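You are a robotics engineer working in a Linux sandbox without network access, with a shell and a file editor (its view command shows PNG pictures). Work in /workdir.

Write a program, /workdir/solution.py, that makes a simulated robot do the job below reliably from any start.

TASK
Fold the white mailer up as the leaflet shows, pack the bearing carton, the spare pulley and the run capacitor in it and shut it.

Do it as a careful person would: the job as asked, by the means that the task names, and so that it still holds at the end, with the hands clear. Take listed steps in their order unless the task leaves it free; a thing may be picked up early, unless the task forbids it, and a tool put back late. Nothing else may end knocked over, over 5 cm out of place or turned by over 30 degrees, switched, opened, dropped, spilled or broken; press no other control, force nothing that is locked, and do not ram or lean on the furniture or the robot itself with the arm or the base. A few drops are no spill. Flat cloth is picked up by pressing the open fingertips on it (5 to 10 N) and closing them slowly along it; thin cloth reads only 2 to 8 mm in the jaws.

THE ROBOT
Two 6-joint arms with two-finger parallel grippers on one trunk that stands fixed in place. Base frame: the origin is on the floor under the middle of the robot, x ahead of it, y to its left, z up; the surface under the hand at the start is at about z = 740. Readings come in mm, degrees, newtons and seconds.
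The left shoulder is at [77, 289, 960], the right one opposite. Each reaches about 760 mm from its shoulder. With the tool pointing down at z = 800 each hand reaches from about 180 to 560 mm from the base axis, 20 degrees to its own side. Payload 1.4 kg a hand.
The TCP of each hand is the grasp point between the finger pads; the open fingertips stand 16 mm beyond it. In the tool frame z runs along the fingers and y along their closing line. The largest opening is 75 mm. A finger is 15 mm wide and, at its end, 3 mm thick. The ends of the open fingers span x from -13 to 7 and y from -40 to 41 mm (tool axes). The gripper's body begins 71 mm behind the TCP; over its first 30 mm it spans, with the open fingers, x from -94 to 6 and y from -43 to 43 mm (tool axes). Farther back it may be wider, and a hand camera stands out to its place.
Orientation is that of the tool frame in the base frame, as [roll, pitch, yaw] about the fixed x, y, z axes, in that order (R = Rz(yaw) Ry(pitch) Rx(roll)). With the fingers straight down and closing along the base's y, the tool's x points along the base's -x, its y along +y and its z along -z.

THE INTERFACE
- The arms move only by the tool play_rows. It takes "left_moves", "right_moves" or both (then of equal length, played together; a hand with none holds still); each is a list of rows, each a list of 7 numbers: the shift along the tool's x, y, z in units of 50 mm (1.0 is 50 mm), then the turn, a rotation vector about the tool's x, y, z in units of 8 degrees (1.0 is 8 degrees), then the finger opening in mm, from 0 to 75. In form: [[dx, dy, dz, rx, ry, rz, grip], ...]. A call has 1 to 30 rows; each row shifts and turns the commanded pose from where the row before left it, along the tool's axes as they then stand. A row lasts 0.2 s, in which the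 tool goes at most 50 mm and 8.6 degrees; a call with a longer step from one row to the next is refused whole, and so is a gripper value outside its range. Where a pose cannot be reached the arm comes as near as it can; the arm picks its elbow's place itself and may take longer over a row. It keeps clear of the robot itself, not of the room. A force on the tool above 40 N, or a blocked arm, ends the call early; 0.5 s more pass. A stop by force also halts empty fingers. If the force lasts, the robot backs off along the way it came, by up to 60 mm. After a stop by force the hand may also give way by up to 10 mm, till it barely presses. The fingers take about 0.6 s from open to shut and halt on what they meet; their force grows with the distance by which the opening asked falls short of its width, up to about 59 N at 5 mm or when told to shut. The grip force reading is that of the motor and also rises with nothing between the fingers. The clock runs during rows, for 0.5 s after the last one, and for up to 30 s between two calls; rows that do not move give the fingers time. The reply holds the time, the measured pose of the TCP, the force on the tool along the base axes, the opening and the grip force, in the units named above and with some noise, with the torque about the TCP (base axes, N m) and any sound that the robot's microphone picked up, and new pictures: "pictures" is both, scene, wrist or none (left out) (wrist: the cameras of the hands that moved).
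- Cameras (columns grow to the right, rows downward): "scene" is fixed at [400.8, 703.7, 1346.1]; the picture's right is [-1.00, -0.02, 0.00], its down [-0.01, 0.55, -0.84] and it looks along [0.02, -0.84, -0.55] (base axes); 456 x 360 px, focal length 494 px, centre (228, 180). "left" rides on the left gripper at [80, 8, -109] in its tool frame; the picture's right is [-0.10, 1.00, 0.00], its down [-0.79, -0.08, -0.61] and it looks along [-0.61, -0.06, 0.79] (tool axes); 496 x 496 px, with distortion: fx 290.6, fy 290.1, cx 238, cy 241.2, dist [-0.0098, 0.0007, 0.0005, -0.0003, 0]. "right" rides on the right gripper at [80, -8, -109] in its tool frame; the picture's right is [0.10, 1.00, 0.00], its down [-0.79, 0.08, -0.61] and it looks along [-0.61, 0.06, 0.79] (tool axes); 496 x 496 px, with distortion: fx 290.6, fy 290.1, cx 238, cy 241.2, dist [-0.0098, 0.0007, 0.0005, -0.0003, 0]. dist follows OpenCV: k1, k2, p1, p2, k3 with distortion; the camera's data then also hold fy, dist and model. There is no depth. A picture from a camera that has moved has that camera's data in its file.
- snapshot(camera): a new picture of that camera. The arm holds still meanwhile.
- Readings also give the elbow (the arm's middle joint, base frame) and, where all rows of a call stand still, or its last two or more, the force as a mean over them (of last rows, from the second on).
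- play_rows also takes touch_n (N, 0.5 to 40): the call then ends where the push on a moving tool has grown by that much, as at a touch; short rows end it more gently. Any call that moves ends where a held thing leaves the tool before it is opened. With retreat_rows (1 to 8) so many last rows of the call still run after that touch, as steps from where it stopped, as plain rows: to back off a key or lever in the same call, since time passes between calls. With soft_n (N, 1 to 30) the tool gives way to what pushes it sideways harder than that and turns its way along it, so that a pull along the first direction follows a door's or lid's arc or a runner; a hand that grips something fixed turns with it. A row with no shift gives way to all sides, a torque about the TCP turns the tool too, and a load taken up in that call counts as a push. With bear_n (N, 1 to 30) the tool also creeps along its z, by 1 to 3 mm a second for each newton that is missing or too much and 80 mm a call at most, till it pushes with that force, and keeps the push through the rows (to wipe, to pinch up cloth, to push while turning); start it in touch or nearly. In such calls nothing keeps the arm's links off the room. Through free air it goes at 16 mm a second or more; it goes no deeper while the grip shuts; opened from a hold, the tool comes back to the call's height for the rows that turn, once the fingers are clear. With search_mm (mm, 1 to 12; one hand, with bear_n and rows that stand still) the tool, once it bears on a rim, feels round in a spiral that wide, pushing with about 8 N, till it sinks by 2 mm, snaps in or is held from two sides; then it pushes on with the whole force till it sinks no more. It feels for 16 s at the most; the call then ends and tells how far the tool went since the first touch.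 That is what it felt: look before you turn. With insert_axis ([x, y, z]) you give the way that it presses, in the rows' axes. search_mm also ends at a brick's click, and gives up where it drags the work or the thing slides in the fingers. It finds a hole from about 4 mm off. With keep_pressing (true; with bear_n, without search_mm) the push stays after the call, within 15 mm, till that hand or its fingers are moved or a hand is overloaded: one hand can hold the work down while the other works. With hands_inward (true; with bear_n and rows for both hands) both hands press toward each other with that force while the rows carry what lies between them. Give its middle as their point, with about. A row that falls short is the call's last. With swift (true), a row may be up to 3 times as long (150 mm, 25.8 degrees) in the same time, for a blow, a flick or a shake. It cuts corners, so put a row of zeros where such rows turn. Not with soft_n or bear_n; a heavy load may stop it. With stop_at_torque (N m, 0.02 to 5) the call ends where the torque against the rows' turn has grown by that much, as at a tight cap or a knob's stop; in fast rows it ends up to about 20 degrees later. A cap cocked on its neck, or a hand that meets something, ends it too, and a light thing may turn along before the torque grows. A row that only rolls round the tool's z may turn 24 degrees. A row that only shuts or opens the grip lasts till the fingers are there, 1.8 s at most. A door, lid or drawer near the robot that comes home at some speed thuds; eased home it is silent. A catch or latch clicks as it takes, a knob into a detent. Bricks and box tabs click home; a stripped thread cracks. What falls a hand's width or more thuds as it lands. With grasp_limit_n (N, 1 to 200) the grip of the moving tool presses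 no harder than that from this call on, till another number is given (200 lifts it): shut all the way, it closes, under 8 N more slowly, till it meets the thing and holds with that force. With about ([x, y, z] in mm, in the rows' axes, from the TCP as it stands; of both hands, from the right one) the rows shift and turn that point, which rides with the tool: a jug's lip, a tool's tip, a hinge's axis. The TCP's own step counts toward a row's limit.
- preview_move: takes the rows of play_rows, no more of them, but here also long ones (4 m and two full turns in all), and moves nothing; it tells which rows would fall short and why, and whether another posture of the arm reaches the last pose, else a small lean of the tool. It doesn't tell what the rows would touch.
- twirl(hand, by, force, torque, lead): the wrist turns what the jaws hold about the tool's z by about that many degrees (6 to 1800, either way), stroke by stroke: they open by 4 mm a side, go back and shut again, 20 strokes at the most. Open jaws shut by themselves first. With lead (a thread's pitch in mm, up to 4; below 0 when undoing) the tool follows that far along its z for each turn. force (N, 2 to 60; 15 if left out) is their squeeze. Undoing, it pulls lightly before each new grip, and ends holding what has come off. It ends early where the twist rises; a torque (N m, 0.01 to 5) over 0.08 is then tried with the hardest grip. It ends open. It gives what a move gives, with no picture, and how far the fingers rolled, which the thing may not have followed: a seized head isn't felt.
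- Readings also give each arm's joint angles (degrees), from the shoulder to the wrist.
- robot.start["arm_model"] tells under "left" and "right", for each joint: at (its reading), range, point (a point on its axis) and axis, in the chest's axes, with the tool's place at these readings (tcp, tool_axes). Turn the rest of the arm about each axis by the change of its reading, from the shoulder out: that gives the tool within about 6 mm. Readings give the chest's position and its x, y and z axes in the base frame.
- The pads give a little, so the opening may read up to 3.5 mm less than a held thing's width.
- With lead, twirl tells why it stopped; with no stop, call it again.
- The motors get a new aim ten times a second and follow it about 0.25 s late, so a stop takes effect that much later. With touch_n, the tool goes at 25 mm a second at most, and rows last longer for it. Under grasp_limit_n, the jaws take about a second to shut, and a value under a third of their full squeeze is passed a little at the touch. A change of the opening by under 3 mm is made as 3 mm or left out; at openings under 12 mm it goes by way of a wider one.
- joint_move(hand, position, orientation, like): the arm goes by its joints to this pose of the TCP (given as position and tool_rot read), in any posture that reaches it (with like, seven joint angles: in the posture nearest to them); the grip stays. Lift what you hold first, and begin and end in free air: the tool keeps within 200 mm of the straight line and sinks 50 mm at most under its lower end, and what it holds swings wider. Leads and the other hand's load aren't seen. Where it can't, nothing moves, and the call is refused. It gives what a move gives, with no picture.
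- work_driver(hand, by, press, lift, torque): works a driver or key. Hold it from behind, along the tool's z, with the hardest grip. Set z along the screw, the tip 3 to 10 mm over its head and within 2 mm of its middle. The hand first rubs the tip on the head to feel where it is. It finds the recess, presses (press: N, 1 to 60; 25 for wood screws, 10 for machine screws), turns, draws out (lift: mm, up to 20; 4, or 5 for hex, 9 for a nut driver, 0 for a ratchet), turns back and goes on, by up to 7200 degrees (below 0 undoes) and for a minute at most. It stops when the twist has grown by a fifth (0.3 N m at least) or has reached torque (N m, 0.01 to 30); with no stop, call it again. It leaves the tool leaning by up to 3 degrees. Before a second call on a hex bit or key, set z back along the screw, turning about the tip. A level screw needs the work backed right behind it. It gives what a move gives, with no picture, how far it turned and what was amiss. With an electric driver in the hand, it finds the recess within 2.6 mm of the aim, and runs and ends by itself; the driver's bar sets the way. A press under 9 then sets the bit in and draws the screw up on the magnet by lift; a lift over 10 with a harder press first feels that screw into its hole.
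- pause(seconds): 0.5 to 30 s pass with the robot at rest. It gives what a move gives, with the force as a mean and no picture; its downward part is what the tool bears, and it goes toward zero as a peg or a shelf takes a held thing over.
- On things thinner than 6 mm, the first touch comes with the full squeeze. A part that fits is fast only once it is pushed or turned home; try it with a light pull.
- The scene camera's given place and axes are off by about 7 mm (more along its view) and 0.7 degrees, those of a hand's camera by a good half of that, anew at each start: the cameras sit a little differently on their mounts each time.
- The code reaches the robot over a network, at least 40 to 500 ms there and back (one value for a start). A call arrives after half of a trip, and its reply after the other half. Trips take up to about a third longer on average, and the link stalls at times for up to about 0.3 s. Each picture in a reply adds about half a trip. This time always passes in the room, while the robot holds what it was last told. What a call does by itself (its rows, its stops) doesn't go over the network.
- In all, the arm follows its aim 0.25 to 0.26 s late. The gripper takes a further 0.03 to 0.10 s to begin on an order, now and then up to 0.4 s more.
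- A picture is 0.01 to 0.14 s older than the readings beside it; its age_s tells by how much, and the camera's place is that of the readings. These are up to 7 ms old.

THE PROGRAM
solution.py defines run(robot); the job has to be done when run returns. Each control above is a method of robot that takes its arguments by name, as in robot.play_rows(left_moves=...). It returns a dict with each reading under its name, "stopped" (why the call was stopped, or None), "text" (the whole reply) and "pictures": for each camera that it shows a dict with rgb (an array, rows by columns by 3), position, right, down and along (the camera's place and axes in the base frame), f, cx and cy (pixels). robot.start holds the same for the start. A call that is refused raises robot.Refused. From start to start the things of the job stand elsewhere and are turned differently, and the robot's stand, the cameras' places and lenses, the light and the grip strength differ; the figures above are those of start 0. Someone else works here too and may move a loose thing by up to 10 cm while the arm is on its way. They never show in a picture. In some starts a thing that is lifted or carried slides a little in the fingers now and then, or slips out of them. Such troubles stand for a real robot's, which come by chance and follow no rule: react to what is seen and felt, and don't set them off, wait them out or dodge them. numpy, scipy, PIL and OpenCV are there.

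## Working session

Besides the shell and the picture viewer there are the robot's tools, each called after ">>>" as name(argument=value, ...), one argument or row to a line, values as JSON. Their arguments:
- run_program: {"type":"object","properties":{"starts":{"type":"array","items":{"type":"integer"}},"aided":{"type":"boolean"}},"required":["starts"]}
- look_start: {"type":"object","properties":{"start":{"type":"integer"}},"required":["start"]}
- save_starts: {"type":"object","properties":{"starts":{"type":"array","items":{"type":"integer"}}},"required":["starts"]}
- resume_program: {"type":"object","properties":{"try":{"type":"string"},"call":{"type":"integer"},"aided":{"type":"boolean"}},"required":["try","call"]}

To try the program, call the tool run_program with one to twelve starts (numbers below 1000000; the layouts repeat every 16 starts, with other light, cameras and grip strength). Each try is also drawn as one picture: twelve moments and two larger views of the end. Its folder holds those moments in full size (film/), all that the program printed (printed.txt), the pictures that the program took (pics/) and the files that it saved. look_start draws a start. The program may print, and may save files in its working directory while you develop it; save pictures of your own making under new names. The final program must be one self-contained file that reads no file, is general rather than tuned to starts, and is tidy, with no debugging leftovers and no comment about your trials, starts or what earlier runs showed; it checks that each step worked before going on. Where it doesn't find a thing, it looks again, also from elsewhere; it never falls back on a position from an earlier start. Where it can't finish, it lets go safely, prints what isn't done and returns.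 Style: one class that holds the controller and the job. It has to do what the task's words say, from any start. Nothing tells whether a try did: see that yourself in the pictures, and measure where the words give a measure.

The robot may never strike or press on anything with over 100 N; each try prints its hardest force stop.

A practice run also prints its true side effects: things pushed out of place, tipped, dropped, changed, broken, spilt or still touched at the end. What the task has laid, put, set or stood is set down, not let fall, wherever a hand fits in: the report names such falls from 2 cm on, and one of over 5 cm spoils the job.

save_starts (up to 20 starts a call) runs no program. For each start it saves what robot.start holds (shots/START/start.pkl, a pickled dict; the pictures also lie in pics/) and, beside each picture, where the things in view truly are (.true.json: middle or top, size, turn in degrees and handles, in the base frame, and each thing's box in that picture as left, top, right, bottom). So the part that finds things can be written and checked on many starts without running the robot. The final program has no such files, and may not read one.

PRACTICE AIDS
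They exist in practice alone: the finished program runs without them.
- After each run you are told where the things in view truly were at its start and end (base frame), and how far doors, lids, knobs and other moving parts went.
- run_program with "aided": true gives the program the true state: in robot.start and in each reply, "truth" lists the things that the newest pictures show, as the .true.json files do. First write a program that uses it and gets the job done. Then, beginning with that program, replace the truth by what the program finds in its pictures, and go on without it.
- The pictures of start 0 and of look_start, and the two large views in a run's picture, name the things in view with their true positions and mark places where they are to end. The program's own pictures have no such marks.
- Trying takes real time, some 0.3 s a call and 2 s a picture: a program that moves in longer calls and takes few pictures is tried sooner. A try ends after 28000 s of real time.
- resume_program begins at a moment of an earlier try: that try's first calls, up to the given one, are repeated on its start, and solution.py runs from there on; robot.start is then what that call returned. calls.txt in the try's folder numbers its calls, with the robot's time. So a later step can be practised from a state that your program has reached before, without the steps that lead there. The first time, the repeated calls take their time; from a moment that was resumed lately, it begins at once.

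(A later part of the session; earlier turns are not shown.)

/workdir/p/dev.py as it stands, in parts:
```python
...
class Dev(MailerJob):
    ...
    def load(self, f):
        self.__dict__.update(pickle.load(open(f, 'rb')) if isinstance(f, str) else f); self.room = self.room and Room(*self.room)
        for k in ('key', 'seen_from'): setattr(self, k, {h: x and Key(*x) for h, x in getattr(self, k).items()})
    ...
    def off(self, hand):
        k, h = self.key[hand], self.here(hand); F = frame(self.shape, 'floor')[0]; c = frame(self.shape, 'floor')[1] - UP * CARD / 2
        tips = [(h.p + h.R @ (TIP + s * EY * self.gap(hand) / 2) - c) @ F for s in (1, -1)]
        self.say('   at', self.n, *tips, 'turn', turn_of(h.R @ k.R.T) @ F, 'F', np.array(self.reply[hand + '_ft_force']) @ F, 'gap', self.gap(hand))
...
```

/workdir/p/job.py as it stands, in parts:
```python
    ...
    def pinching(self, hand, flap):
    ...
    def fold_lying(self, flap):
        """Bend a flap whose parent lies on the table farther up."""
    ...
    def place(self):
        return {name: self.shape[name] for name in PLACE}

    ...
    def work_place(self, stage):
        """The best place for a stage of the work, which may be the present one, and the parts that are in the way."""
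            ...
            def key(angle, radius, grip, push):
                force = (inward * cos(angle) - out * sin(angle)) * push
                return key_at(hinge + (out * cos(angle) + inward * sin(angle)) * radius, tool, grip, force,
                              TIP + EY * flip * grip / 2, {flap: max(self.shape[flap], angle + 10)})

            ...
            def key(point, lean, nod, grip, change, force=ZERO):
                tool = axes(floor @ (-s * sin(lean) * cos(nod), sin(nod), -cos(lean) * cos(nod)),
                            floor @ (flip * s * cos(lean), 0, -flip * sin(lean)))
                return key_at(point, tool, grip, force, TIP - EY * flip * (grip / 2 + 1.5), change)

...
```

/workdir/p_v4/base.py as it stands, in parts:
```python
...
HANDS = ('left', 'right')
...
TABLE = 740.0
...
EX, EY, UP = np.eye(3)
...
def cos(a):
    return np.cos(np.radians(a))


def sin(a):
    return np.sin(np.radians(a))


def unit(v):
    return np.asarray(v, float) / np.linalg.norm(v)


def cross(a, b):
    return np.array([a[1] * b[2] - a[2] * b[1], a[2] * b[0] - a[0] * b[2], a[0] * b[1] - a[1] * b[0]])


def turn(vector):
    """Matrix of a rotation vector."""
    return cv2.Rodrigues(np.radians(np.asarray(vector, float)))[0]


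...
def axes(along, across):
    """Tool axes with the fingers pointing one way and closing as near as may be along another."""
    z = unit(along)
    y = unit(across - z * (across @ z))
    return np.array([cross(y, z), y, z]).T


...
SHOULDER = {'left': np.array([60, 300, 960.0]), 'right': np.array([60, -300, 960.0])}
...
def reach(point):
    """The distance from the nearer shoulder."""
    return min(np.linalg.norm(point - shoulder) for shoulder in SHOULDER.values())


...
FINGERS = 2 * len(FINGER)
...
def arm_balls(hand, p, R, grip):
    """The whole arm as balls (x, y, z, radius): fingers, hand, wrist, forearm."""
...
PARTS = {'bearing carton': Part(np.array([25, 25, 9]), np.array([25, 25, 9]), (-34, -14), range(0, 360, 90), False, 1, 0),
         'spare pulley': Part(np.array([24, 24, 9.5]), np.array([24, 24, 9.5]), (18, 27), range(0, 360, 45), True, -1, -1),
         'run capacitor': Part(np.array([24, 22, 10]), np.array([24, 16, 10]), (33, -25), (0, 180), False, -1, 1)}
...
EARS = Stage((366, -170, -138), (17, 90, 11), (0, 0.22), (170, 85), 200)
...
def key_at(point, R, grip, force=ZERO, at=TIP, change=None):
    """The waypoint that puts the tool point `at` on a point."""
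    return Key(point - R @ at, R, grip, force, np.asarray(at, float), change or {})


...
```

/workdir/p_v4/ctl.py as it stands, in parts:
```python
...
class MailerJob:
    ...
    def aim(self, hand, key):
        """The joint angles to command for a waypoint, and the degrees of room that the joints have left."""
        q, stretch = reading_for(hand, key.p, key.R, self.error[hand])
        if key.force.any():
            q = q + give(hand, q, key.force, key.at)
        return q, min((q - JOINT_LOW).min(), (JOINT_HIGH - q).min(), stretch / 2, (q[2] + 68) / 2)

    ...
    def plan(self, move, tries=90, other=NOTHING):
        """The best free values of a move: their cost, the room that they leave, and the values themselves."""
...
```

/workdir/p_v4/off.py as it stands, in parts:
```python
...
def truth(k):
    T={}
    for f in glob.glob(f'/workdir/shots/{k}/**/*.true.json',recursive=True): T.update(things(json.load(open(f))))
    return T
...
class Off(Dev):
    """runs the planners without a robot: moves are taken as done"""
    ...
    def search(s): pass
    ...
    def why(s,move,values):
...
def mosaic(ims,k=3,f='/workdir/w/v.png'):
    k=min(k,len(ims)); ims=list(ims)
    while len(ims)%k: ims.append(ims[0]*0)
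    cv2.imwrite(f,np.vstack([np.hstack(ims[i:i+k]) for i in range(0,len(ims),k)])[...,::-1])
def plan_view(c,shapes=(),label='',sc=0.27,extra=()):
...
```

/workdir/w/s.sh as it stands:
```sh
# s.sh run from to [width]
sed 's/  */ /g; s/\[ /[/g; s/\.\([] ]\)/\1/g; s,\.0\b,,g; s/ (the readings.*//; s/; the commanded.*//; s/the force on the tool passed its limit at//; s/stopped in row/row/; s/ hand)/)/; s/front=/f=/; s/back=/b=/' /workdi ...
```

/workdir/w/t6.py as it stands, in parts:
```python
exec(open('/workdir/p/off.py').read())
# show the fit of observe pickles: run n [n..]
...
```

>>> resume_program(
  try="054_start8",
  call=396,
  aided=true,
)

```text
start 8: the program ran to its end; ended at 1099 s after 78 calls; force stops 0; side effects: sk box left back ear is still touched; picture: runs/056_start8/film.png
truly, at the start (base frame, mm): white mailer middle [431.0, -81.0, 741.0], turned -56.0 degrees; bearing carton middle [383.0, 264.0, 749.0], turned 86.0 degrees; white mailer inside top [434.0, -78.0, 743.0], turned -56.0 degrees; spare pulley middle [598.0, 196.0, 749.0], turned -67.0 degrees; run capacitor middle [282.0, 175.0, 750.0], turned -97.0 degrees; white mailer left front ear middle [292.0, -34.0, 741.0], turned to -0.0 degrees (shut 90.0, open 0.0); white mailer left outer wall middle [361.0, 23.0, 741.0], turned to -0.0 degrees (shut 90.0, open 0.0); white mailer front wall middle [356.0, -131.0, 741.0], turned to 0.0 degrees (shut 90.0, open 0.0); white mailer left wall top middle [342.0, 52.0, 741.0], turned to 0.0 degrees (shut 90.0, open 0.0); white mailer left inner wall middle [323.0, 81.0, 741.0], turned to 0.0 degrees (shut 90.0, open 0.0); white mailer left back ear middle [440.0, 66.0, 741.0], turned to 0.0 degrees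 (shut 90.0, open 0.0); white mailer right front ear middle [422.0, -227.0, 741.0], turned to -0.0 degrees (shut 90.0, open 0.0); white mailer back wall middle [506.0, -30.0, 741.0], turned to -0.0 degrees (shut 90.0, open 0.0); white mailer left lid wing middle [522.0, 107.0, 741.0], turned to 0.0 degrees (shut 90.0, open 0.0); white mailer right outer wall middle [501.0, -184.0, 741.0], turned to -0.0 degrees (shut 90.0, open 0.0); white mailer right wall top middle [520.0, -213.0, 741.0], turned to 0.0 degrees (shut 90.0, open 0.0)
truly, at the end (base frame, mm): white mailer middle [396.0, 148.0, 741.0], turned -80.0 degrees; bearing carton middle [512.0, 323.0, 749.0], turned 94.0 degrees; spare pulley middle [598.0, 196.0, 749.0], turned -67.0 degrees; run capacitor middle [282.0, 175.0, 750.0], turned -97.0 degrees; white mailer left back ear middle [411.0, 246.0, 772.0], turned to 81.9 degrees (shut 90.0, open 0.0); white mailer right wall top middle [412.0, 59.0, 804.0], turned to 93.1 degrees (shut 90.0, open 0.0); white mailer left outer wall middle [373.0, 271.0, 742.0], turned to 0.3 degrees (shut 90.0, open 0.0); white mailer left front ear middle [346.0, 233.0, 773.0], turned to 83.6 degrees (shut 90.0, open 0.0); white mailer right front ear middle [379.0, 53.0, 773.0], turned to 89.5 degrees (shut 90.0, open 0.0); white mailer right inner wall middle [411.0, 63.0, 773.0], turned to 86.3 degrees (shut 90.0, open 0.0); white mailer right outer wall middle [413.0, 56.0, 773.0], turned to 89.6 degrees (shut 90.0, open 0.0); white mailer left wall top middle [367.0, 305.0, 742.0], turned to 0.1 degrees (shut 90.0, open 0.0); white mailer right lid wing middle [473.0, 55.0, 863.0], turned to 0.8 degrees (shut 90.0, open 0.0); white mailer left lid wing middle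 [435.0, 263.0, 863.0], turned to 0.7 degrees (shut 90.0, open 0.0); white mailer back wall middle [454.0, 159.0, 773.0], turned to 90.2 degrees (shut 90.0, open 0.0); white mailer left inner wall middle [361.0, 339.0, 742.0], turned to -0.1 degrees (shut 90.0, open 0.0)
truly, parts that move: white mailer left front ear turns from 90 (shut) to 0 (open) degrees: -0 at the start, -0 to 83.8 on the way, 83.6 at the end; white mailer left outer wall turns from 90 (shut) to 0 (open) degrees: -0 at the start, -0 to 6.7 on the way, 0.3 at the end; white mailer front wall turns from 90 (shut) to 0 (open) degrees: 0 at the start, 0 to 88 on the way, 88 at the end; white mailer left wall top turns from 90 (shut) to 0 (open) degrees: 0 at the start, 0 to 0.1 on the way, 0.1 at the end; white mailer left inner wall turns from 90 (shut) to 0 (open) degrees: 0 at the start, -0.1 to 0 on the way, -0.1 at the end; white mailer left back ear turns from 90 (shut) to 0 (open) degrees: 0 at the start, 0 to 89.4 on the way, 81.9 at the end; white mailer right front ear turns from 90 (shut) to 0 (open) degrees: -0 at the start, -0 to 90.2 on the way, 89.5 at the end; white mailer back wall turns from 90 (shut) to 0 (open) degrees: -0 at the start, -0 to 90.3 on the way, 90.2 at the end
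```

```bash
cd /workdir; cat runs/056_start8/out.txt | sed 's/  */ /g' | cut -c1-190
```

```text
 plan r rolling q31 gap11 -1 [ 0. 52. 20. 28.]
 T 403 level [395 150 -84] front=85 back=84 lfe=84 lbe=84 rfe=82 ro=8 rt=5 ri=4 {'lo': 0, 'ro': 2, 'front': 0, 'back': 0}
 T 407 up [393 151 -85] back=84 lfe=84 lbe=85 rfe=90 rbe=90 ro=90 rt=6 ri=5 {'lo': 0, 'ro': 2, 'back': 0}
 T 411 upright [392 151 -85] back=90 lfe=84 lbe=86 rfe=90 ro=90 rt=6 ri=5 {'lo': 0, 'ro': 0, 'back': 0}
 T 415 fork [387 156 -88] back=90 lid=-4 lfe=84 lbe=89 rfe=90 ro=90 rt=27 ri=13 rw=-8 {'lo': 0, 'ro': 0, 'back': 0}
 T 419 fork [391 157 -86] back=90 lfe=84 lbe=88 rfe=90 ro=90 rt=73 ri=10 rw=-7 {'lo': 0, 'ro': 0, 'back': 0}
 T 423 fork [390 157 -86] back=90 lfe=84 lbe=88 rfe=90 ro=90 rt=90 ri=14 rw=-7 {'lo': 0, 'ro': 0, 'back': 0}
 T 427 fork [390 157 -86] front=86 back=90 lfe=84 lbe=88 rfe=90 ro=90 rt=97 ri=20 {'lo': 0, 'ro': 0, 'front': 0, 'back': 0}
 T 431 fork [392 157 -85] front=86 back=90 lfe=84 lbe=87 rfe=89 ro=89 rt=97 ri=50 {'lo': 0, 'ro': 0, 'front': 0, 'back': 0}
TXT 432 stopped in row 4 (right hand): the held thing left the tool; the commanded pose is now the measured one
 T 438 fork [392 158 -85] front=86 back=90 lfe=84 lbe=87 rfe=89 ro=89 rt=89 ri=76 {'lo': 0, 'ro': 0, 'front': 0, 'back': 0}
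TXT 439 stopped in row 2 (right hand): the held thing left the tool; the commanded pose is now the measured one
TXT 442 heard: click, click
 T 447 squeezed [393 155 -84] front=88 back=90 lfe=84 lbe=86 rfe=90 ro=90 rt=81 ri=99 {'lo': 0, 'ro': 0, 'front': 0, 'back': 0}
 at 447 [81.2 0.6 26.5] [89.9 0.6 26.4] turn [0.1 0.8 0. ] F [-1. 0.1 0.1] gap 8.7
 T 451 left [393 155 -84] back=90 lfe=84 lbe=86 rfe=90 ro=90 rt=81 ri=98 {'lo': 0, 'ro': 0, 'back': 0}
 T 456 press 4 [393 155 -84] back=90 lfe=84 lbe=86 rfe=90 ro=90 rt=82 ri=98 {'lo': 0, 'ro': 0, 'back': 0}
 at 456 [73.2 -4.4 65.7] [73.2 -4.4 65.7] turn [-0.2 0.3 0.7] F [ 0.9 -0.3 5.4] gap 0.0
 T 460 press 8 [393 155 -84] back=90 lfe=84 lbe=86 rfe=90 ro=90 rt=82 ri=98 {'lo': 0, 'ro': 0, 'back': 0}
 at 460 [73. -5.4 64.5] [73. -5.4 64.5] turn [-0.1 0.5 0.6] F [ 0.2 -0.5 8.9] gap 0.0
 T 464 press 14 [393 155 -84] front=88 back=90 lfe=84 lbe=86 rfe=90 ro=90 rt=94 ri=86 {'lo': 0, 'ro': 0, 'front': 0, 'back': 0}
 at 464 [73.6 -7.2 60.5] [73.6 -7.2 60.5] turn [-0.4 0.6 0.9] F [-0.3 -0.2 14.4] gap 0.0
TXT 465 stopped in row 4 (right hand): the arm was blocked; the commanded pose is now the measured one
 T 470 press 20 [401 153 -80] front=88 back=90 lfe=84 lbe=82 rfe=90 ro=90 rt=93 ri=86 {'lo': 0, 'ro': 0, 'front': 0, 'back': 0}
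 at 470 [69.2 -7.3 69.7] [69.2 -7.3 69.7] turn [-0.3 -0.2 -0.1] F [-0.6 -0.3 -0.6] gap 0.0
 T 474 off [401 153 -80] back=90 lfe=84 lbe=82 rfe=90 ro=90 rt=93 ri=86 {'lo': 0, 'ro': 0, 'back': 0}
END 474 166s, in calls 165s
```

```bash
cd /workdir; for k in 0 2 4 8 13 15; do echo "-- $k"; sh w/s.sh 054_start$k 0 9999 130 | grep -B1 -A2 "lifting" | grep -v "^--" | sed 's/ run:.*//; s/lfe=[-0-9]* //; s/rfe=[-0-9]* //' | cut -c1-90 | head -14; done
```

```text
-- 0
# 312 r 2 [360 -157 -133] f=84 lbe=84 rbe=84
 plan r lifting q15 gap10 1 [24 90 79]
# 321 r 2 [366 -159 -133] f=84 b=34 lbe=84 rbe=84
 SLIDE 321 [388 -150 -96]
# 369 l 2 [392 -150 -96] f=85 b=30 lbe=84 rbe=84 
 plan r lifting q7 gap4 1 [38 65 90]
# 373 r 2 [392 -150 -96] f=85 b=30 lbe=84 rbe=84 
# 380 l 2 [392 -152 -96] f=85 b=91 lbe=84 rbe=65 g[2]
-- 2
# 248 r 2 [359 -183 -144] f=85 lbe=83 rbe=81
 plan r lifting q7 gap12 1 [41 88 93]
# 263 r 5 [361 -184 -142] f=85 b=41 lbe=83 rbe=81 g[2]
 SLIDE 263 [396 -165 -96]
# 312 l 2 [401 -168 -96] f=85 b=36 lbe=83 rbe=80 
 plan r lifting q6 gap7 1 [46 84 90]
# 316 r 2 [401 -168 -96] f=85 b=36 lbe=83 rbe=80 
# 323 l 2 [401 -170 -96] f=85 b=90 lbe=83 rbe=85 g[2]
-- 4
# 330 l 2 [343 86 -58] f=85 lbe=82 rbe=83 
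 plan l lifting q8 gap11 -1 [37 90 87]
# 334 l 2 [343 86 -58] f=85 lbe=82 rbe=83 
TXT 338 left hand out of reach, approached as far as the arm can: row 18 (row 18: the arm 
 SEARCH 349 ['run'] 2 
 plan l lifting q7 gap10 -1 [40 90 80]
# 354 l 3 [343 86 -56] f=85 b=33 lbe=84 rbe=83 rw=13 !! x:-9 y:-6 front:19 back:-32 
TXT 359 left hand out of reach, approached as far as the arm can: row 19 (row 19: the arm 
# 403 l 3 [393 102 -48] f=86 b=31 lbe=84 rbe=83 ri=5 !! y:-7 front:37 back:-30 rfe:13 ro:8
 plan l lifting q6 gap11 -1 [39 85 87]
# 407 l 2 [394 102 -48] f=86 b=31 lbe=84 rbe=83 ro=3 !! x:-7 y:-5 front:37 back:-29 
# 415 l 2 [383 96 -51] f=85 b=38 lbe=84 rbe=83 !! lfe:5 g[2]
# 475 l 2 [395 179 -76] f=84 b=34 lbe=84 rbe=83 
 plan l lifting q13 gap7 -1 [46 88 90]
-- 8
# 280 l 2 [368 -134 -128] f=86 lbe=78 rbe=80 g[3]
 plan r lifting q20 gap2 1 [9 88 70]
# 284 r 2 [368 -134 -128] f=86 lbe=78 rbe=80 
# 298 r 5 [367 -137 -127] f=86 b=29 lbe=78 rbe=80
 plan r lifting q20 gap12 1 [41 88 94]
# 301 r 2 [367 -137 -127] f=86 b=29 lbe=78 rbe=80
# 315 r 5 [363 -136 -126] f=86 b=40 lbe=78 rbe=80
# 386 l 5 [394 149 -84] f=85 b=36 lbe=78 rbe=80 
 plan l lifting q8 gap7 -1 [46 84 90]
# 389 l 2 [394 149 -84] f=85 b=36 lbe=78 rbe=80
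# 396 r 2 [395 149 -84] f=85 b=90 lbe=84 rbe=80 g[2]
# 464 l 3 [394 148 -83] f=86 b=43 lbe=82 rbe=75 ro=3 rt=34 !! ri:6 g[0, 0, 0, 0, 0, 0, 2, 
 plan l lifting q21 gap7 -1 [46 84 90]
# 468 l 2 [394 148 -83] f=86 b=43 lbe=82 rbe=75 ro=4 rt=26 
-- 13
# 221 r 2 [348 -196 -142] f=86 lbe=83 rbe=84
 plan r lifting q6 gap13 1 [36 90 85]
# 230 r 2 [349 -197 -142] f=86 b=37 lbe=83 rbe=84
 SLIDE 230 [380 -150 -96]
-- 15
# 261 l 2 [355 160 -47] f=84 lbe=79 rbe=85
 plan l lifting q7 gap12 -1 [39 89 90]
# 264 l 2 [355 160 -47] f=84 lbe=79 rbe=85 
# 278 l 5 [351 159 -47] f=84 b=38 lbe=80 rbe=85 g[2]
# 339 l 3 [392 190 -82] f=86 b=34 lbe=80 rbe=85
 plan l lifting q12 gap6 -1 [44 90 90]
# 342 l 2 [392 190 -82] f=86 b=34 lbe=80 rbe=85
# 349 r 2 [391 192 -81] f=86 b=90 lbe=89 rbe=84
# 436 l 2 [383 194 -84] f=82 b=83 lbe=80 rbe=84 ro=90 rt=75 ri=99 !! lfe:6 lbe:13 rfe:-12 
 plan l lifting q23 gap8 -1 [47 89 90]
# 445 l 5 [383 194 -84] f=83 b=83 lbe=80 rbe=90 ro=90 rt=75 ri=104 !! rfe:-16 rbe:-7 rt:5
# 453 r 2 [388 192 -82] f=83 b=90 lbe=87 rbe=82 ro=90 rt=75 ri=104 !! rt:5
```

```bash
cd /workdir; head -1 runs/054_start7/out.txt; sh w/s.sh 054_start7 100 188 150; echo; head -1 runs/054_start12/out.txt;  sh w/s.sh 054_start12 120 165 150
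```

```text
# 36 l 2 [ 375 -190 -138]   bea? 
# 100 l 3 [382 -186 -139] f=85 lfe=-12 rfe=-12 
TXT 102 row 9 (left):  40 N
# 108 l 2 [382 -186 -139] f=85 lfe=-12 rfe=-12 
 DRAG 108 bearing carton [738 -98] [643 -173]
 plan r dragging q7 gap22 1 [35 55 27]
# 115 r 3 [382 -186 -139] f=85 lfe=-12 rfe=-12 
# 121 r 2 [382 -186 -139] f=85 lfe=-12 rfe=-11 bea:9/-2 
 DRAG 121 bearing carton [748 -101] [653 -176]
 plan r dragging q7 gap22 1 [-42 57 28]
# 126 r 3 [382 -186 -139] f=85 lfe=-12 rfe=-12 
# 132 r 2 [382 -186 -139] f=85 lfe=-12 rfe=-11 bea? 
 SEARCH 135 ['bea'] 2 
 DRAG 135 bearing carton [739 -100] [644 -176]
 plan r dragging q7 gap15 1 [-21 56 28]
# 140 r 3 [382 -186 -139] f=85 lfe=-12 rfe=-12 
TXT 143 row 6 (right):  40 N
# 147 r 2 [382 -186 -139] f=85 lfe=-12 rfe=-11 bea? 
 SEARCH 150 ['bea'] 2 
 DRAG 150 bearing carton [740 -98] [645 -174]
 plan r dragging q7 gap45 1 [-58 53 25]
# 155 r 3 [382 -186 -139] f=85 lfe=-12 rfe=-12 
# 161 r 2 [382 -186 -139] f=85 lfe=-12 rfe=-11 bea? 
 SEARCH 171 ['bea'] 6 bea:6/-41
 DRAG 171 bearing carton [729 -138] [645 -181]
 plan r dragging q7 gap38 1 [36 49 26]
# 177 r 3 [382 -186 -139] f=85 lfe=-12 rfe=-12 bea:6/-41 
# 183 r 2 [382 -186 -139] f=85 lfe=-12 rfe=-11 bea:86/-15 
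 DRAG 183 bearing carton [816 -111] [647 -176]
TROUBLE 183 fold the left back ear the right hand has no room
# 185 r 2 [382 -186 -139] f=85 lfe=-12 rfe=-11 bea:86/-15 
 DRAG 185 bearing carton [816 -110] [647 -175]
TROUBLE 185 fold the left back ear the right hand has no room
# 187 r 2 [382 -186 -139] f=85 lfe=-12 rfe=-11 bea:86/-15 
 DRAG 187 bearing carton [816 -110] [647 -175]
TROUBLE 187 fold the left back ear the right hand has no room

# 36 l 2 [282  74 -61]   run:13/90 
# 120 l 2 [349 36 -58] f=24 run:12/-87 g[68]
 plan l pinching q7 gap31 (-1, 1) [33 -10]
# 127 l 2 [348 35 -58] f=42 run:12/-87 g[10]
 plan l overbending q6 gap2 1 [46 -21 27 41]
TXT 130 row 9 (left): the held thing left the tool
TXT 131 stopped (left): the held thing left the tool
TXT 132 row 1 (left): the held thing left the tool
TXT 133 stopped (left): the held thing left the tool
TXT 134 row 1 (left): the held thing left the tool
# 143 l 2 [348 29 -58] f=80 lfe=-5 rfe=-10 !! rfe:6 run:12/-87 g[2]
 plan l overbending q8 gap3 1 [6 -20 25 7]
# 153 l 2 [347 29 -57] f=85 lfe=-12 rfe=-12 run:12/-87 g[2]
 SLIDE 153 [348 60 -68]
 plan l sliding q25 gap24 1 [0 0]
# 161 l 2 [348 57 -68] f=85 lfe=-12 rfe=-12 run:12/-87 g[2]
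TROUBLE 162 fold the left back ear the right hand has no room
# 164 l 2 [347 57 -68] f=85 lfe=-12 rfe=-12 run:12/-87 
TROUBLE 164 fold the left back ear the right hand has no room
```

```bash
cd /workdir; cat > w/drags.py <<'E'
import sys,glob,re,pickle
exec(open('/workdir/p/off.py').read())
for f in sorted(sum((glob.glob(f'/workdir/runs/{a}*/out.txt') for a in sys.argv[1:]),[])):
    L=open(f).read().split('\n'); d=os.path.dirname(f); obs=sorted(int(re.search(r'ob(\d+)',x)[1]) for x in glob.glob(d+'/ob*.pkl'))
    for i,l in enumerate(L):
        if 'DRAG' in l and 'plan' in L[i+1]:
            n=int(l.split()[1]); part=' '.join(l.split()[2:4]); nxt=[o for o in obs if o>n][:3]; pos=[]
            for o in nxt:
                D=pickle.load(open(f'{d}/ob{o}.pkl','rb')); ref=D['before']['ref']
                if part in D['T']: pos.append((turn(UP*ref[2])@D['T'][part]['centre']+(*ref[:2],0)).round().astype(int))
            v=np.array(re.findall(r'-?\d+',l[l.index('['):]),float)
            print(d[-12:].split('/')[-1],n,part[:3],f'reach {reach(np.r_[v[:2],750]):.0f}',re.sub(r'\s+',' ',L[i+1][7:]).replace('dragging ',''),'want',(v[2:]-v[:2]).astype(int),'got',[((p[:2]-v[:2]).astype(int).tolist(),int(p[2])) for p in pos[1:2]])
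E
python3 w/drags.py 04 05 | sed 's/\.//g' | cut -c1-150
```

```text
051_start10 335 run reach 484 l q31 gap23 1 [ 0 25 25] want [106  64] got [([172, -68], 750)]
051_start10 349 bea reach 676 r q2 gap1 1 [ 6 42 50] want [ 21 106] got [([-6, 10], 749)]
051_start10 373 bea reach 684 r q2 gap0 1 [30 42 50] want [21 84] got [([4, 27], 749)]
054_start15 123 spa reach 487 l q41 gap26 1 [ 0 25 25] want [-90 165] got [([-86, 167], 749)]
054_start15 278 run reach 361 l q24 gap11 1 [-47 27 23] want [-60  45] got [([-57, 53], 750)]
054_start15 427 spa reach 446 l q44 gap41 1 [ 0 25 25] want [ 0 45] got [([4, 41], 749)]
054_start2 92 bea reach 538 r q10 gap40 1 [-13 32 29] want [75 74] got [([80, 74], 749)]
054_start2 397 run reach 622 l q6 gap21 1 [ 0 25 25] want [-75  11] got [([-72, 8], 750)]
054_start2 452 spa reach 661 r q9 gap11 1 [-50 33 2] want [-170    1] got [([-174, -6], 749)]
054_start4 389 run reach 522 l q37 gap31 1 [ 0 25 25] want [-30  45] got [([-28, 41], 750)]
054_start4 415 bea reach 419 l q20 gap12 1 [-53 23 18] want [-165   90] got [([-161, 95], 749)]
054_start7 94 spa reach 705 l q7 gap19 1 [-2 46 25] want [-160   94] got [([-6, -1], 749)]
054_start7 108 bea reach 738 r q7 gap22 1 [35 55 27] want [-95 -75] got [([2, -3], 749)]
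054_start7 121 bea reach 746 r q7 gap22 1 [-42 57 28] want [-95 -75] got [([-8, 0], 749)]
054_start7 135 bea reach 738 r q7 gap15 1 [-21 56 28] want [-95 -76] got [([2, 1], 749)]
054_start7 150 bea reach 740 r q7 gap45 1 [-58 53 25] want [-95 -76] got [([-16, -37], 765)]
054_start7 171 bea reach 720 r q7 gap38 1 [36 49 26] want [-84 -43] got [([3, 12], 765)]
054_start8 315 bea reach 392 l q37 gap62 1 [ 0 25 25] want [120  60] got [([130, 58], 749)]
```

```bash
cd /workdir; cat > w/t7.py <<'E'
exec(open('/workdir/p/off.py').read())
for k in range(16):
    T=truth(k); print(k,' '.join(f"{n[:3]} {np.round(T[n]['centre'][:2]).astype(int)} {reach(np.array(T[n]['centre'])):.0f}" for n in PARTS))
c=Off(0,True)
hand='right'; ahead=unit((1,0.3,0))
print('max reach of fingertip at z=table+z by lean/roll (lowest hand ball above table in brackets)')
for z in (19,5):
  for lean in (0,25,33,40,45,50,60,70,80):
    row=[]
    for roll in (0,30,60,90,110):
        tool=axes(ahead*sin(lean)-UP*cos(lean),cross(UP,ahead))@turn(UP*roll); best=0
        for r in range(450,850,4):
            p=SHOULDER[hand]*(1,1,0)+ahead*r+UP*(TABLE+z); k=key_at(p,tool,0)
            if c.aim(hand,k)[1]>2: best=np.linalg.norm(p-SHOULDER[hand]); b=arm_balls(hand,k.p,k.R,0)[FINGERS:]; low=(b[:,2]-b[:,3]).min()-TABLE
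        row.append(f'{best:.0f}({low:.0f})')
    print(z,lean,*row)
E
python3 w/t7.py
```

```text
0 bea [509 118] 528 spa [564 -58] 598 run [620  89] 634
1 bea [566  23] 614 spa [ 551 -172] 550 run [ 691 -114] 691
2 bea [ 552 -261] 537 spa [ 681 -288] 656 run [576   7] 629
3 bea [587 159] 585 spa [ 696 -112] 696 run [488  90] 521
4 bea [414 365] 417 spa [397 460] 429 run [531 350] 518
5 bea [563 -85] 586 spa [ 594 -166] 590 run [573  46] 610
6 bea [ 659 -232] 639 spa [633 -75] 651 run [514  59] 555
7 bea [ 743 -108] 740 spa [684  42] 707 run [539  53] 578
8 bea [383 264] 387 spa [598 196] 587 run [282 175] 330
9 bea [663  -6] 703 spa [ 735 -198] 715 run [614  66] 637
10 bea [ 693 -223] 672 spa [613  88] 629 run [584 -27] 627
11 bea [586 -14] 635 spa [ 628 -139] 627 run [529 109] 548
12 bea [360 411] 383 spa [433 299] 429 run [277 454] 339
13 bea [508  82] 541 spa [631  51] 658 run [579 144] 581
14 bea [470  22] 538 spa [684 -68] 698 run [587 -54] 618
15 bea [498 456] 511 spa [502 301] 490 run [323 439] 364
max reach of fingertip at z=table+z by lean/roll (lowest hand ball above table in brackets)
19 0 522(103) 526(103) 541(103) 559(103) 571(103)
19 25 627(78) 631(83) 646(86) 661(83) 677(73)
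19 33 661(60) 665(66) 677(77) 692(73) 703(60)
19 40 688(42) 692(50) 703(68) 719(63) 726(48)
19 45 707(30) 711(38) 719(59) 734(55) 742(39)
19 50 723(17) 726(25) 734(49) 746(47) 753(29)
19 60 753(-9) 757(0) 761(27) 769(30) 773(10)
19 70 773(-35) 776(-25) 776(4) 780(12) 780(-10)
19 80 784(-60) 784(-49) 780(-19) 780(-7) 776(-30)
5 0 528(89) 535(89) 546(89) 565(89) 579(89)
5 25 632(64) 639(69) 651(72) 669(69) 681(59)
5 33 666(46) 669(52) 681(63) 700(59) 707(46)
5 40 692(28) 696(36) 707(54) 723(49) 730(34)
5 45 711(16) 715(24) 723(45) 738(41) 746(25)
5 50 727(3) 730(11) 738(35) 749(33) 757(15)
5 60 757(-23) 757(-14) 761(13) 769(16) 773(-4)
5 70 776(-49) 776(-39) 776(-10) 780(-2) 780(-24)
5 80 784(-74) 784(-63) 780(-33) 776(-21) 776(-44)
```

```bash
cd /workdir; cat > w/t8.py <<'E'
exec(open('/workdir/p/off.py').read())
c=Off('/workdir/runs/054_start12/st164.pkl'); print(c.place(), {h:c.key[h].p.round() for h in HANDS})
print(c.work_place(EARS))
for flap in ('left back ear','right back ear'):
  for h in HANDS:
    m=c.pinching(h,flap); b=c.plan(m,200); print(flap,h,b); c.why(m,b[2])
try: c.fold_lying('left back ear')
except Stuck as e: traceback.print_exc()
print(c.rooms,c.notes)
mosaic([plan_view(c)],1)
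E
python3 w/t8.py
```

```text
{'x': np.float64(347.0852026642688), 'y': np.float64(57.232368230540246), 'yaw': np.float64(-67.50632221459075)} {'left': array([272., 296., 983.]), 'right': array([ 203., -328., 1025.])}
(array([347.1,  57.2, -67.5]), [])
left back ear left (np.float64(447.43760640997255), np.float64(-3.6614822001585736), ((1, 1), np.float64(78.0), np.float64(-25.0)))
     [-41.  93. -63.  92.  35. -70.] room -4 {'front/b11': 0}
left back ear right (np.float64(333.2540133230333), np.float64(-2.068327423341657), ((1, 1), np.float64(78.0), np.float64(-25.0)))
     [ 59.  68. -58.  58. -13.  36.] room 1 {}
     [ 61.  93. -69.  62. -12.  39.] room -2 {}
     [39. 63. 13. -6. 23. 38.] room 40 {'front/b11': 0}
right back ear left (np.float64(4.729230196601139), np.float64(6.74369923898135), ((-1, 1), np.float64(84.64234098700291), np.float64(-19.672231972822846)))
right back ear right (np.float64(1242.099136874154), np.float64(-8.711532979780714), ((-1, 1), np.float64(78.0), np.float64(-25.0)))
     [ 59.  98. -72.  75. -40.  33.] room -9 {'front/b11': 0}
  plan r pinching [333.3  -2.1] (1, 1) [ 78. -25.]
     [ 59.  68. -58.  58. -13.  36.] room 1 {}
     [ 61.  93. -69.  62. -12.  39.] room -2 {}
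     [39. 63. 13. -6. 23. 38.] room 40 {'front/b11': 0}
[('r:pinching', -2)] []
```

```bash
cd /workdir; sed -n 1,300p p/sight.py
```

```text
# ---------------------------------------------------------------- pictures

def ramp(value, low, high):
    return np.clip((value - low) / (high - low), 0, 1)


def project(view, points):
    """Pixels and depths of points."""
    local = (points - view.t) @ view.R
    depth = np.maximum(local[..., 2], 1)
    x, y = local[..., 0] / depth, local[..., 1] / depth
    k1, k2, p1, p2 = view.lens.get('dist', np.zeros(4))[:4]
    r2 = np.minimum(x * x + y * y, 4)
    radial = 1 + r2 * (k1 + k2 * r2)
    u = x * radial + 2 * p1 * x * y + p2 * (r2 + 2 * x * x)
    v = y * radial + 2 * p2 * x * y + p1 * (r2 + 2 * y * y)
    f = view.lens['f']
    return np.stack([f * u + view.lens['cx'], view.lens.get('fy', f) * v + view.lens['cy']], -1), depth


def look_up(image, pixels, outside=0):
    """The values of an image (or a stack of images in its last axis) at pixels."""
    u, v = np.rint(pixels[..., 0]).astype(int), np.rint(pixels[..., 1]).astype(int)
    rows, columns = image.shape[:2]
    return np.where((u >= 0) & (u < columns) & (v >= 0) & (v < rows), image[v % rows, u % columns], outside)


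def camera_axes(picture):
    U, _, V = np.linalg.svd(np.c_[picture['right'], picture['down'], picture['along']])
    return U @ V


def make_view(camera, picture, q, t, R, spread, balls, tint):
    """A picture with its camera's true pose, sorted into table, card and dark things.

    `spread` is the doubt about that pose (mm, degrees), `balls` the robot, `tint` the colour of the card.
    """
    view = SimpleNamespace(camera=camera, lens=picture, q=q, t=t, R=R, spread=np.repeat(spread, 3), strengths={})
    log = np.log(cv2.GaussianBlur(picture['rgb'].astype('f4'), (0, 0), 0.7) + 8)
    view.red, view.blue = log[..., 0], log[..., 2]
    view.warmth = cv2.GaussianBlur(view.red - view.blue, (0, 0), 1) - tint
    view.wood = ramp(view.warmth, 0.22, 0.4)
    view.light = ramp(log[..., 1], np.log(58), np.log(80))
    view.card = (1 - view.wood) * view.light * ramp(view.warmth, -0.5, -0.3)
    view.robot = np.full(view.red.shape, 1e4, 'f4')
    local = (balls[:, :3] - t) @ R
    ring = np.c_[cos(np.arange(0, 360, 30)), sin(np.arange(0, 360, 30))]
    for i in np.argsort(-local[:, 2]):
        centre, radius = balls[i, :3], balls[i, 3] + 2 + local[i, 2] / 150
        if local[i, 2] > radius + 10:
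            outline = project(view, centre + radius * ring @ axes(centre - t, R[:, 0])[:, :2].T)[0]
            cv2.fillConvexPoly(view.robot, np.clip(outline, -3000, 3000).astype('i4'), float(local[i, 2]))
    if camera in HANDS:
        view.robot[round(picture['cy'] + 0.3 * picture['f']):] = 0
    return view


# ---------------------------------------------------------------- seeing the mailer

def rim():
    """Points along the panels' borders: panel, place, the way out, and the crease there (0 at a cut edge)."""
    found = []
    for name, panel in PANELS.items():
        for a, b in zip(panel.outline, np.roll(panel.outline, -1, 0)):
            length = np.linalg.norm(b - a)
            out, count = np.r_[(b - a)[::-1] * (1, -1) / length, 0], round(length / 6)
            for t in (np.arange(count) + 0.5) / max(count, 1):
                point = np.r_[a + (b - a) * t, 0]
                beside = list(PANELS)[(BORDERS @ (*(point + out * 0.5)[:2], 1)).max(1).argmin()]
                crease = INDEX[name] if beside == panel.parent else INDEX[beside] * (PANELS[beside].parent == name)
                notch = name == 'front' and abs(point[0]) < 14 and not crease
                tab = 'inner' in name and abs(point[0]) > 223 and 17 < abs(point[1]) < 45
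                if not notch and not tab:
                    found.append((INDEX[name], point, out, crease))
    return [np.array(column) for column in zip(*found)]


def carries(name, other):
    """Whether a crease moves the other panel."""
    return other is not None and (other == name or carries(name, PANELS[other].parent))


RIM_PANEL, RIM_POINT, RIM_OUT, RIM_CREASE = rim()
CARRIES = np.array([[carries(name, other) for name in PANELS] for other in PANELS])
Edges = namedtuple('Edges', 'panel point pixel normal faint weight')
Fit = namedtuple('Fit', 'score shape doubt views found lost')
DIRECTIONS = 16


def hits(shape, eye, points):
    """Where the rays from an eye through points meet each panel, in mm beyond the point (nan for a miss)."""
    Rs, ts = frames(shape)
    origin, rays = (eye - ts[:, None]) @ Rs, (points - eye) @ Rs
    share = -origin[..., 2] / np.where(rays[..., 2] == 0, 1e-9, rays[..., 2])
    met = origin[..., :2] + rays[..., :2] * share[..., None]
    inside = (BORDERS[..., :2] @ met.transpose(0, 2, 1) + BORDERS[..., 2:]).max(1) < 0
    return np.where(inside & (share > 0), (share - 1) * np.linalg.norm(points - eye, axis=1), np.nan)


def edges(shape, view):
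    """The edges that a camera should see.  Their normals point from the card to its darker side, unless faint."""
    Rs, ts = frames(shape)
    R = Rs[RIM_PANEL]
    point, out = np.einsum('nij,nj->ni', R, RIM_POINT) + ts[RIM_PANEL], np.einsum('nij,nj->ni', R, RIM_OUT)
    ray = (view.t - point) / np.linalg.norm(view.t - point, axis=1)[:, None]
    facing = np.sum(ray * R[..., 2], 1)
    face = R[..., 2] * np.sign(facing)[:, None] * CARD / 2
    cut = RIM_CREASE == 0
    fold = np.array([0, *(shape[name] for name in CREASES)])[RIM_CREASE] * np.sign(facing)
    point = point - out * np.clip(fold / 60, -1.1, 1.5)[:, None]
    band = cut & (np.sum(ray * out, 1) * CARD * view.lens['f'] > 1.2 * np.linalg.norm(view.t - point, axis=1))
    beyond = hits(shape, view.t, point + np.where(band[:, None], -face, face) + out)
    beyond[RIM_PANEL, np.arange(len(point))] = np.nan
    seen = ~(beyond < np.where(RIM_CREASE == np.arange(len(Rs))[:, None], -5, -1)).any(0) & (cut | (np.abs(fold) > 25))
    backed_by_card = ~np.isnan(beyond).all(0)
    near, far = np.flatnonzero(seen), np.flatnonzero(seen & band & backed_by_card)
    i, side = np.r_[near, far], np.r_[np.ones(len(near)), -np.ones(len(far))][:, None]
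    point, along = point[i] + face[i] * side, np.cross(out[i], face[i]) * 2 / CARD
    pixel, depth = project(view, point)
    tangent = project(view, point + along)[0] - pixel
    size = np.linalg.norm(tangent, axis=1) + 1e-9
    normal = tangent[:, ::-1] * (1, -1) / size[:, None]
    width = np.sum(normal * (project(view, point + np.where(side > 0, out[i], face[i]))[0] - pixel), 1)
    normal *= np.where(width < 0, -1, 1)[:, None]
    weight = np.minimum(size, 1.3) * np.where(side[:, 0] > 0, ramp(np.abs(width), 0.05, 0.25), 0.6)
    keep = (look_up(view.robot, pixel) > depth) & (depth > 40) & (weight > 0.05) & (point[:, 2] > TABLE - 2)
    return Edges(*(a[keep] for a in (RIM_PANEL[i], point, pixel, normal, (backed_by_card & ~band)[i], weight)))


def strength(step, card, wood, faint):
    """How well a fall in brightness suits an edge of the card, given what lies on its inner side."""
    return card * np.where(faint, 0.5 * ramp(np.abs(step), 0.02, 0.09) - 0.1, ramp(step, 0.03, 0.17) - 0.3) - 0.7 * wood


def strength_maps(view, slack):
    """For each direction and kind of edge, the best strength within some pixels, at half the picture's size."""
    if slack not in view.strengths:
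        if slack > 1:
            kernel = cv2.getStructuringElement(cv2.MORPH_ELLIPSE, (slack + 1, slack + 1))
            maps = [cv2.GaussianBlur(cv2.dilate(m, kernel), (0, 0), slack / 4) for m in strength_maps(view, 1)]
        else:
            gx, gy = (cv2.Sobel(view.blue, -1, *order, scale=-1 / 8) for order in ((1, 0), (0, 1)))
            maps = []
            for faint in (False, True):
                for a in np.arange(DIRECTIONS) * 360 / DIRECTIONS:
                    c, s = float(cos(a)), float(sin(a))
                    step = gx * c + gy * s
                    step = np.sign(step) * np.maximum(np.abs(step) - 0.7 * np.abs(gy * c - gx * s), 0)
                    card, wood = (np.roll(m, (round(3 * s), round(3 * c)), (0, 1)) for m in (view.card, view.wood))
                    m = cv2.dilate(strength(step, card, wood, faint), np.ones((3, 3)))
                    maps.append(cv2.blur(m, (3, 3))[::2, ::2])
        view.strengths[slack] = np.array(maps, 'f4')
    return view.strengths[slack]


def scores(view, e, pixels, slack):
    """How well the edges suit the picture where they fall on these pixels, give or take `slack` mm."""
    scale = view.lens['f'] / np.median(project(view, e.point)[1]) if len(e.point) else 1
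    maps = strength_maps(view, int(2 ** np.clip(np.rint(np.log2(slack * scale)), 0, 4)))
    kind = np.rint(np.arctan2(*e.normal.T[::-1]) / (2 * np.pi) * DIRECTIONS).astype(int) % DIRECTIONS + DIRECTIONS * e.faint
    u, v = (np.clip(np.rint(pixels[..., k] / 2).astype(int), 0, maps.shape[2 - k] - 1) for k in (0, 1))
    return (maps[kind, v, u] * (look_up(view.robot, pixels) > 400)) @ e.weight


def score(views, shape, slack):
    return sum(scores(view, e, e.pixel, slack) for view in views for e in [edges(shape, view)])


def search_place(views, shape, reach, twist, step, count=1):
    """The best few places for the mailer within a reach and a twist of where it is thought to be."""
    line = np.arange(-(reach // step), reach // step + 1) * step
    shifts = np.array([(x, y, 0) for x in line for y in line if np.hypot(x, y) <= reach + step / 2], 'f4')
    yaws = np.arange(-(twist // (step * 0.45)), twist // (step * 0.45) + 1) * step * 0.45 + shape['yaw']
    table = np.zeros((len(yaws), len(shifts)))
    for row, yaw in zip(table, yaws):
        for view in views:
            e = edges({**shape, 'yaw': yaw}, view)
            e = Edges(*(a[::1 + (len(shifts) > 150) * len(e.point) // 120] for a in e))
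            row += scores(view, e, project(view, e.point + shifts[:, None])[0], step * 0.7)
    found = []
    for _ in range(count):
        i, j = np.unravel_index(table.argmax(), table.shape)
        found.append({**shape, 'x': shape['x'] + shifts[j, 0], 'y': shape['y'] + shifts[j, 1], 'yaw': yaws[i]})
        table[np.ix_(np.abs(wrap(yaws - yaws[i])) < step, np.linalg.norm(shifts - shifts[j], axis=1) < 2.5 * step)] = -1e9
    return found


def search_crease(views, shape, name, expected, spread):
    """The shape with one crease at the angle that suits the pictures best."""
    angles = [a for a in expected + np.arange(-(spread * 2.5 // 4), spread * 2.5 // 4 + 1) * 4 if -25 < a < 140]
    best = max(angles or [expected], key=lambda a: score(views, {**shape, name: a}, 2.5) - ((a - expected) / spread) ** 2 / 2)
    return {**shape, name: best}


def match(view, e, reach):
    """For each edge, the way along its normal to the best edge in the picture, and that one's strength."""
    offsets = np.arange(-reach - 4, reach + 4.01, 0.5)
    pixels = (e.pixel[:, None, None] + e.normal[:, None, None] * offsets[:, None, None]
              + (e.normal[:, ::-1] * (1, -1))[:, None, None] * np.array([-1.5, 0, 1.5])[:, None])
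    blue = map_coordinates(view.blue, [pixels[..., 1], pixels[..., 0]], order=1, mode='nearest').mean(2)
    inner, middle = pixels[:, 2:-14, 1], pixels[:, 8:-8, 1]
    bright = np.exp(blue)
    slope = bright[:, 7:-9] - bright[:, 9:-7]
    slope = np.where(e.faint[:, None], np.abs(slope), slope)
    fit = strength((blue[:, 6:-10] - blue[:, 10:-6]) / 2, look_up(view.card, inner), look_up(view.wood, inner), e.faint[:, None])
    peak = (slope >= np.roll(slope, 1, 1)) & (slope >= np.roll(slope, -1, 1)) & (look_up(view.robot, middle) > 400)
    peak[:, [0, -1]] = False
    fit = fit * peak
    k, n = np.clip((fit * (1 - 0.3 * np.abs(offsets[8:-8]) / reach)).argmax(1), 1, fit.shape[1] - 2), np.arange(len(fit))
    a, b, c = (slope[n, k + j] for j in (-1, 0, 1))
    return offsets[8:-8][k] + 0.5 * np.clip((a - c) / (2 * (a - 2 * b + c) - 1e-6), -1, 1), np.maximum(fit[n, k], 0)


def levers(shape, view, e):
    """Pixels that the edges move per mm or degree of the shape's values and of the camera's pose."""
    pull = np.array([np.sum((project(view, e.point + d * 0.1)[0] - e.pixel) * e.normal, 1) * 10 for d in np.eye(3)]).T

    def about(point):
        return np.radians(np.cross(e.point - point, pull))

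    Rs, ts = frames(shape)
    columns = [pull[:, 0], pull[:, 1], about(ts[0])[:, 2], np.zeros(len(pull))]
    for i, panel in list(enumerate(PANELS.values()))[1:]:
        columns.append(about(Rs[i] @ panel.hinge + ts[i]) @ Rs[i] @ cross(panel.out, UP) * CARRIES[e.panel, i])
    return np.array(columns).T, -np.c_[pull, about(view.t)]


def refine(views, shape, expected, spread, reaches=(8, 5, 3, 3)):
    """Fit the shape and the cameras' poses to the edges.

    The fit holds the doubt left in the shape's values, the views with their poses corrected,
    the share of the sharp edges that were found, and the panels whose edges were not.
    """
    views, n = [copy(view) for view in views], len(FLAT)
    prior = 1 / np.r_[[spread[name] for name in FLAT], np.ravel([view.spread for view in views])] ** 2
    origin = np.array([expected[name] for name in FLAT])
    x = np.r_[np.array([shape[name] for name in FLAT]) - origin, np.zeros(6 * len(views))]
    for reach in reaches:
        parts = []
        for i, view in enumerate(views):
            e = edges(shape, view)
            miss, fit = match(view, e, reach)
            J = np.zeros((len(miss), len(x)))
            J[:, :n], J[:, n + 6 * i:n + 6 * i + 6] = levers(shape, view, e)
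            lit = look_up(np.maximum(view.light, view.wood), e.pixel - 3 * e.normal)
            parts.append((J, miss, fit * e.weight, e.weight * ~e.faint * lit, e.panel))
        J, miss, weight, sharp, panel = (np.concatenate(a) for a in zip(*parts))
        step = np.zeros(len(x))
        for width in (reach, reach / 2, reach / 3):
            w = weight / (1 + ((miss - J @ step) / width) ** 2) ** 2 / reach
            H = J.T @ (J * w[:, None]) + np.diag(prior)
            step = np.linalg.solve(H, J.T @ (w * miss) - prior * x)
        x += step
        shape = dict(zip(FLAT, origin + x[:n]))
        for i, view in enumerate(views):
            part = slice(n + 6 * i, n + 6 * i + 6)
            view.t, view.R = view.t + step[part][:3], turn(step[part][3:]) @ view.R
            view.information = J[:, part].T @ (J[:, part] * w[:, None])
    found = sharp * (weight > 0.1 * sharp) * (np.abs(miss - J @ step) < 2)
    lost = [name for name, i in INDEX.items() if i and found @ (panel == i) < 0.6 * (sharp @ (panel == i)) - 3]
    return Fit(score(views, shape, 1) - np.sum(prior * x * x) / 2, shape, dict(zip(FLAT, np.sqrt(np.diag(np.linalg.inv(H))))),
               views, found.sum() / (sharp.sum() + 5), lost)


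def locate(views, expected, spread):
    """The mailer's shape from pictures, given what is expected and by how much each value may be off."""
    reach, twist = 2.5 * spread['x'], min(2.5 * spread['yaw'], 180)
    step = np.clip(reach / 7, 3, 14)
    fits = []
    for shape in search_place(views, expected, reach, twist, step, 2 + int(step / 3)):
        shape = search_place(views, shape, step, step * 0.5, 2.5)[0]
        for name in CREASES:
            if spread[name] > 2.5:
                shape = search_crease(views, shape, name, expected[name], spread[name])
        fits.append(refine(views, shape, expected, spread))
    return max(fits, key=lambda fit: fit.score)


def recognise(views, expected, spread, fixed):
    """As `locate`, but ready for surprises: the mailer may have been moved, or a crease that is not fixed bent."""
    fit = locate(views, expected, spread)
    if fit.found < 0.6:
        wide = locate(views, expected, {**spread, 'x': 48, 'y': 48, 'yaw': 13})
        fit = wide if wide.score > fit.score + 5 else fit
    lost = {name: 25 for name in fit.lost if name not in fixed}
    if lost:
        bent = locate(views, {**expected, **{name: fit.shape[name] for name in PLACE}}, {**spread, **lost})
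        fit = bent if bent.score > fit.score + 3 else fit
    return fit


def sighting(fit):
    """From the fit to one picture: the camera's pose as seen from the mailer, and the weights for its errors."""
    view, (R, t) = fit.views[0], frame(fit.shape, 'floor')
    doubt = np.linalg.inv(3 * view.information + 1e-6 * np.eye(6)) + np.diag([.5, .5, .5, .1, .1, .1]) ** 2
    return view.camera, view.q, (view.t - t) @ R, R.T @ view.R, np.linalg.cholesky(np.linalg.inv(doubt)).T
```

```bash
cd /workdir; cat w/t6.py; for k in 0 2 4 7 8 12 13 15; do grep -h "^#" runs/054_start$k/out.txt | awk -v k=$k '/!!/{split($0,a,"!!"); n=split(a[2],b," "); bad=0; for(i=1;i<=n;i++){split(b[i],c,":"); if(c[1]!="run"&&c[1]!="bea"&&c[1]!="spa"&&(c[2]+0>9||c[2]+0<-9))bad=1}; if(bad) print k,$2,$3,$4,a[2]}' | cut -c1-100 | head -14; done
```

```text
exec(open('/workdir/p/off.py').read())
# show the fit of observe pickles: run n [n..]
run=sys.argv[1]; ims=[]; S=Off(sorted(glob.glob(f'/workdir/runs/{run}/st*.pkl'))[0],True)
for n in sys.argv[2:]:
    D=pickle.load(open(f'/workdir/runs/{run}/ob{n}.pkl','rb')); V=[view_of(p) for p in D['pics']]
    f=refine(V,D['after'],D['after'],{k:.3 for k in FLAT}); print(n,[v.camera for v in V],round(f.score),round(f.found,2),f.lost,{short(k):round(v) for k,v in D['before']['shape'].items() if abs(v)>3},{short(k):round(v) for k,v in D['after'].items() if abs(v)>3})
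    ims+=[overlay(v,D['after'],1.0) for v in f.views]
mosaic(ims,3 if len(ims)>4 else 2)
0 483 l 2  rfe:38 run:8/-83 g[0, 0, 0, 0, 0, 0, 2, 3, 2, 3, 2, 3]
0 559 l 3  rfe:18  g[0, 0, 0, 0, 0, 0, 2, 3, 2, 3, 2, 3]
2 118 r 2  y:5 ro:15 run:4/-18 g[2]
4 345 l 2  back:-31 rbe:7 spa:9/0 run? g[2]
4 354 l 3  x:-9 y:-6 front:19 back:-32  
4 370 l 4  x:-9 y:-7 front:22 back:-32 rfe:26 spa? run:5/-80 g[2]
4 382 l 5  x:-7 y:-5 front:21 back:-32 rfe:26  
4 389 l 2  back:-30 rfe:26 rbe:5  g[0]
4 394 l 3  y:-5 front:33 back:-27 rfe:12 ro:7  
4 403 l 3  y:-7 front:37 back:-30 rfe:13 ro:8  
4 407 l 2  x:-7 y:-5 front:37 back:-29  
8 619 l 2  lfe:5 rt:17 ri:50  g[0, 0, 0, 0, 1, 1, 2, 3, 2, 3, 2, 3]
13 240 r 2  front:42 run:20/-90 g[2]
13 244 r 2  front:43  
13 251 r 2  front:46  g[0]
13 258 r 2  front:46 rbe:6  g[0]
13 260 r 2  front:46 rbe:6  
13 262 r 2  front:46 rbe:6  
13 264 r 2  front:46 rbe:6  
13 266 r 2  front:46 rbe:6  
13 268 r 2  front:46 rbe:6  
13 270 r 2  front:46 rbe:6  
13 272 r 2  front:46 rbe:6  
13 274 r 2  front:46 rbe:6  
13 276 r 2  front:46 rbe:6  
13 278 r 2  front:46 rbe:6  
15 415 l 2  lfe:7 lbe:10 rfe:-10 rbe:-6 rt:9 ri:-7 run:11/-89 g[9, 10, 9, 10, 8, 9, 9, 9, 8, 9, 8, 9
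15 419 l 2  lfe:7 lbe:10 rfe:-10 rbe:-5 rt:7 ri:-5 run:11/-89 
15 427 l 2  lfe:6 lbe:13 rfe:-10 rbe:-5 rt:6 ri:-5 run:11/-89 g[2]
15 430 l 2  y:4 lfe:6 lbe:13 rt:6 run:11/85 
15 436 l 2  lfe:6 lbe:13 rfe:-12 rt:6 run:12/-89 
15 445 l 5  rfe:-16 rbe:-7 rt:5 run:12/-89 
15 474 r 2  x:6 yaw:2 lbe:11 run:12/-89 g[0, 0]
15 643 r 5  tuck:-26  g[2]
```

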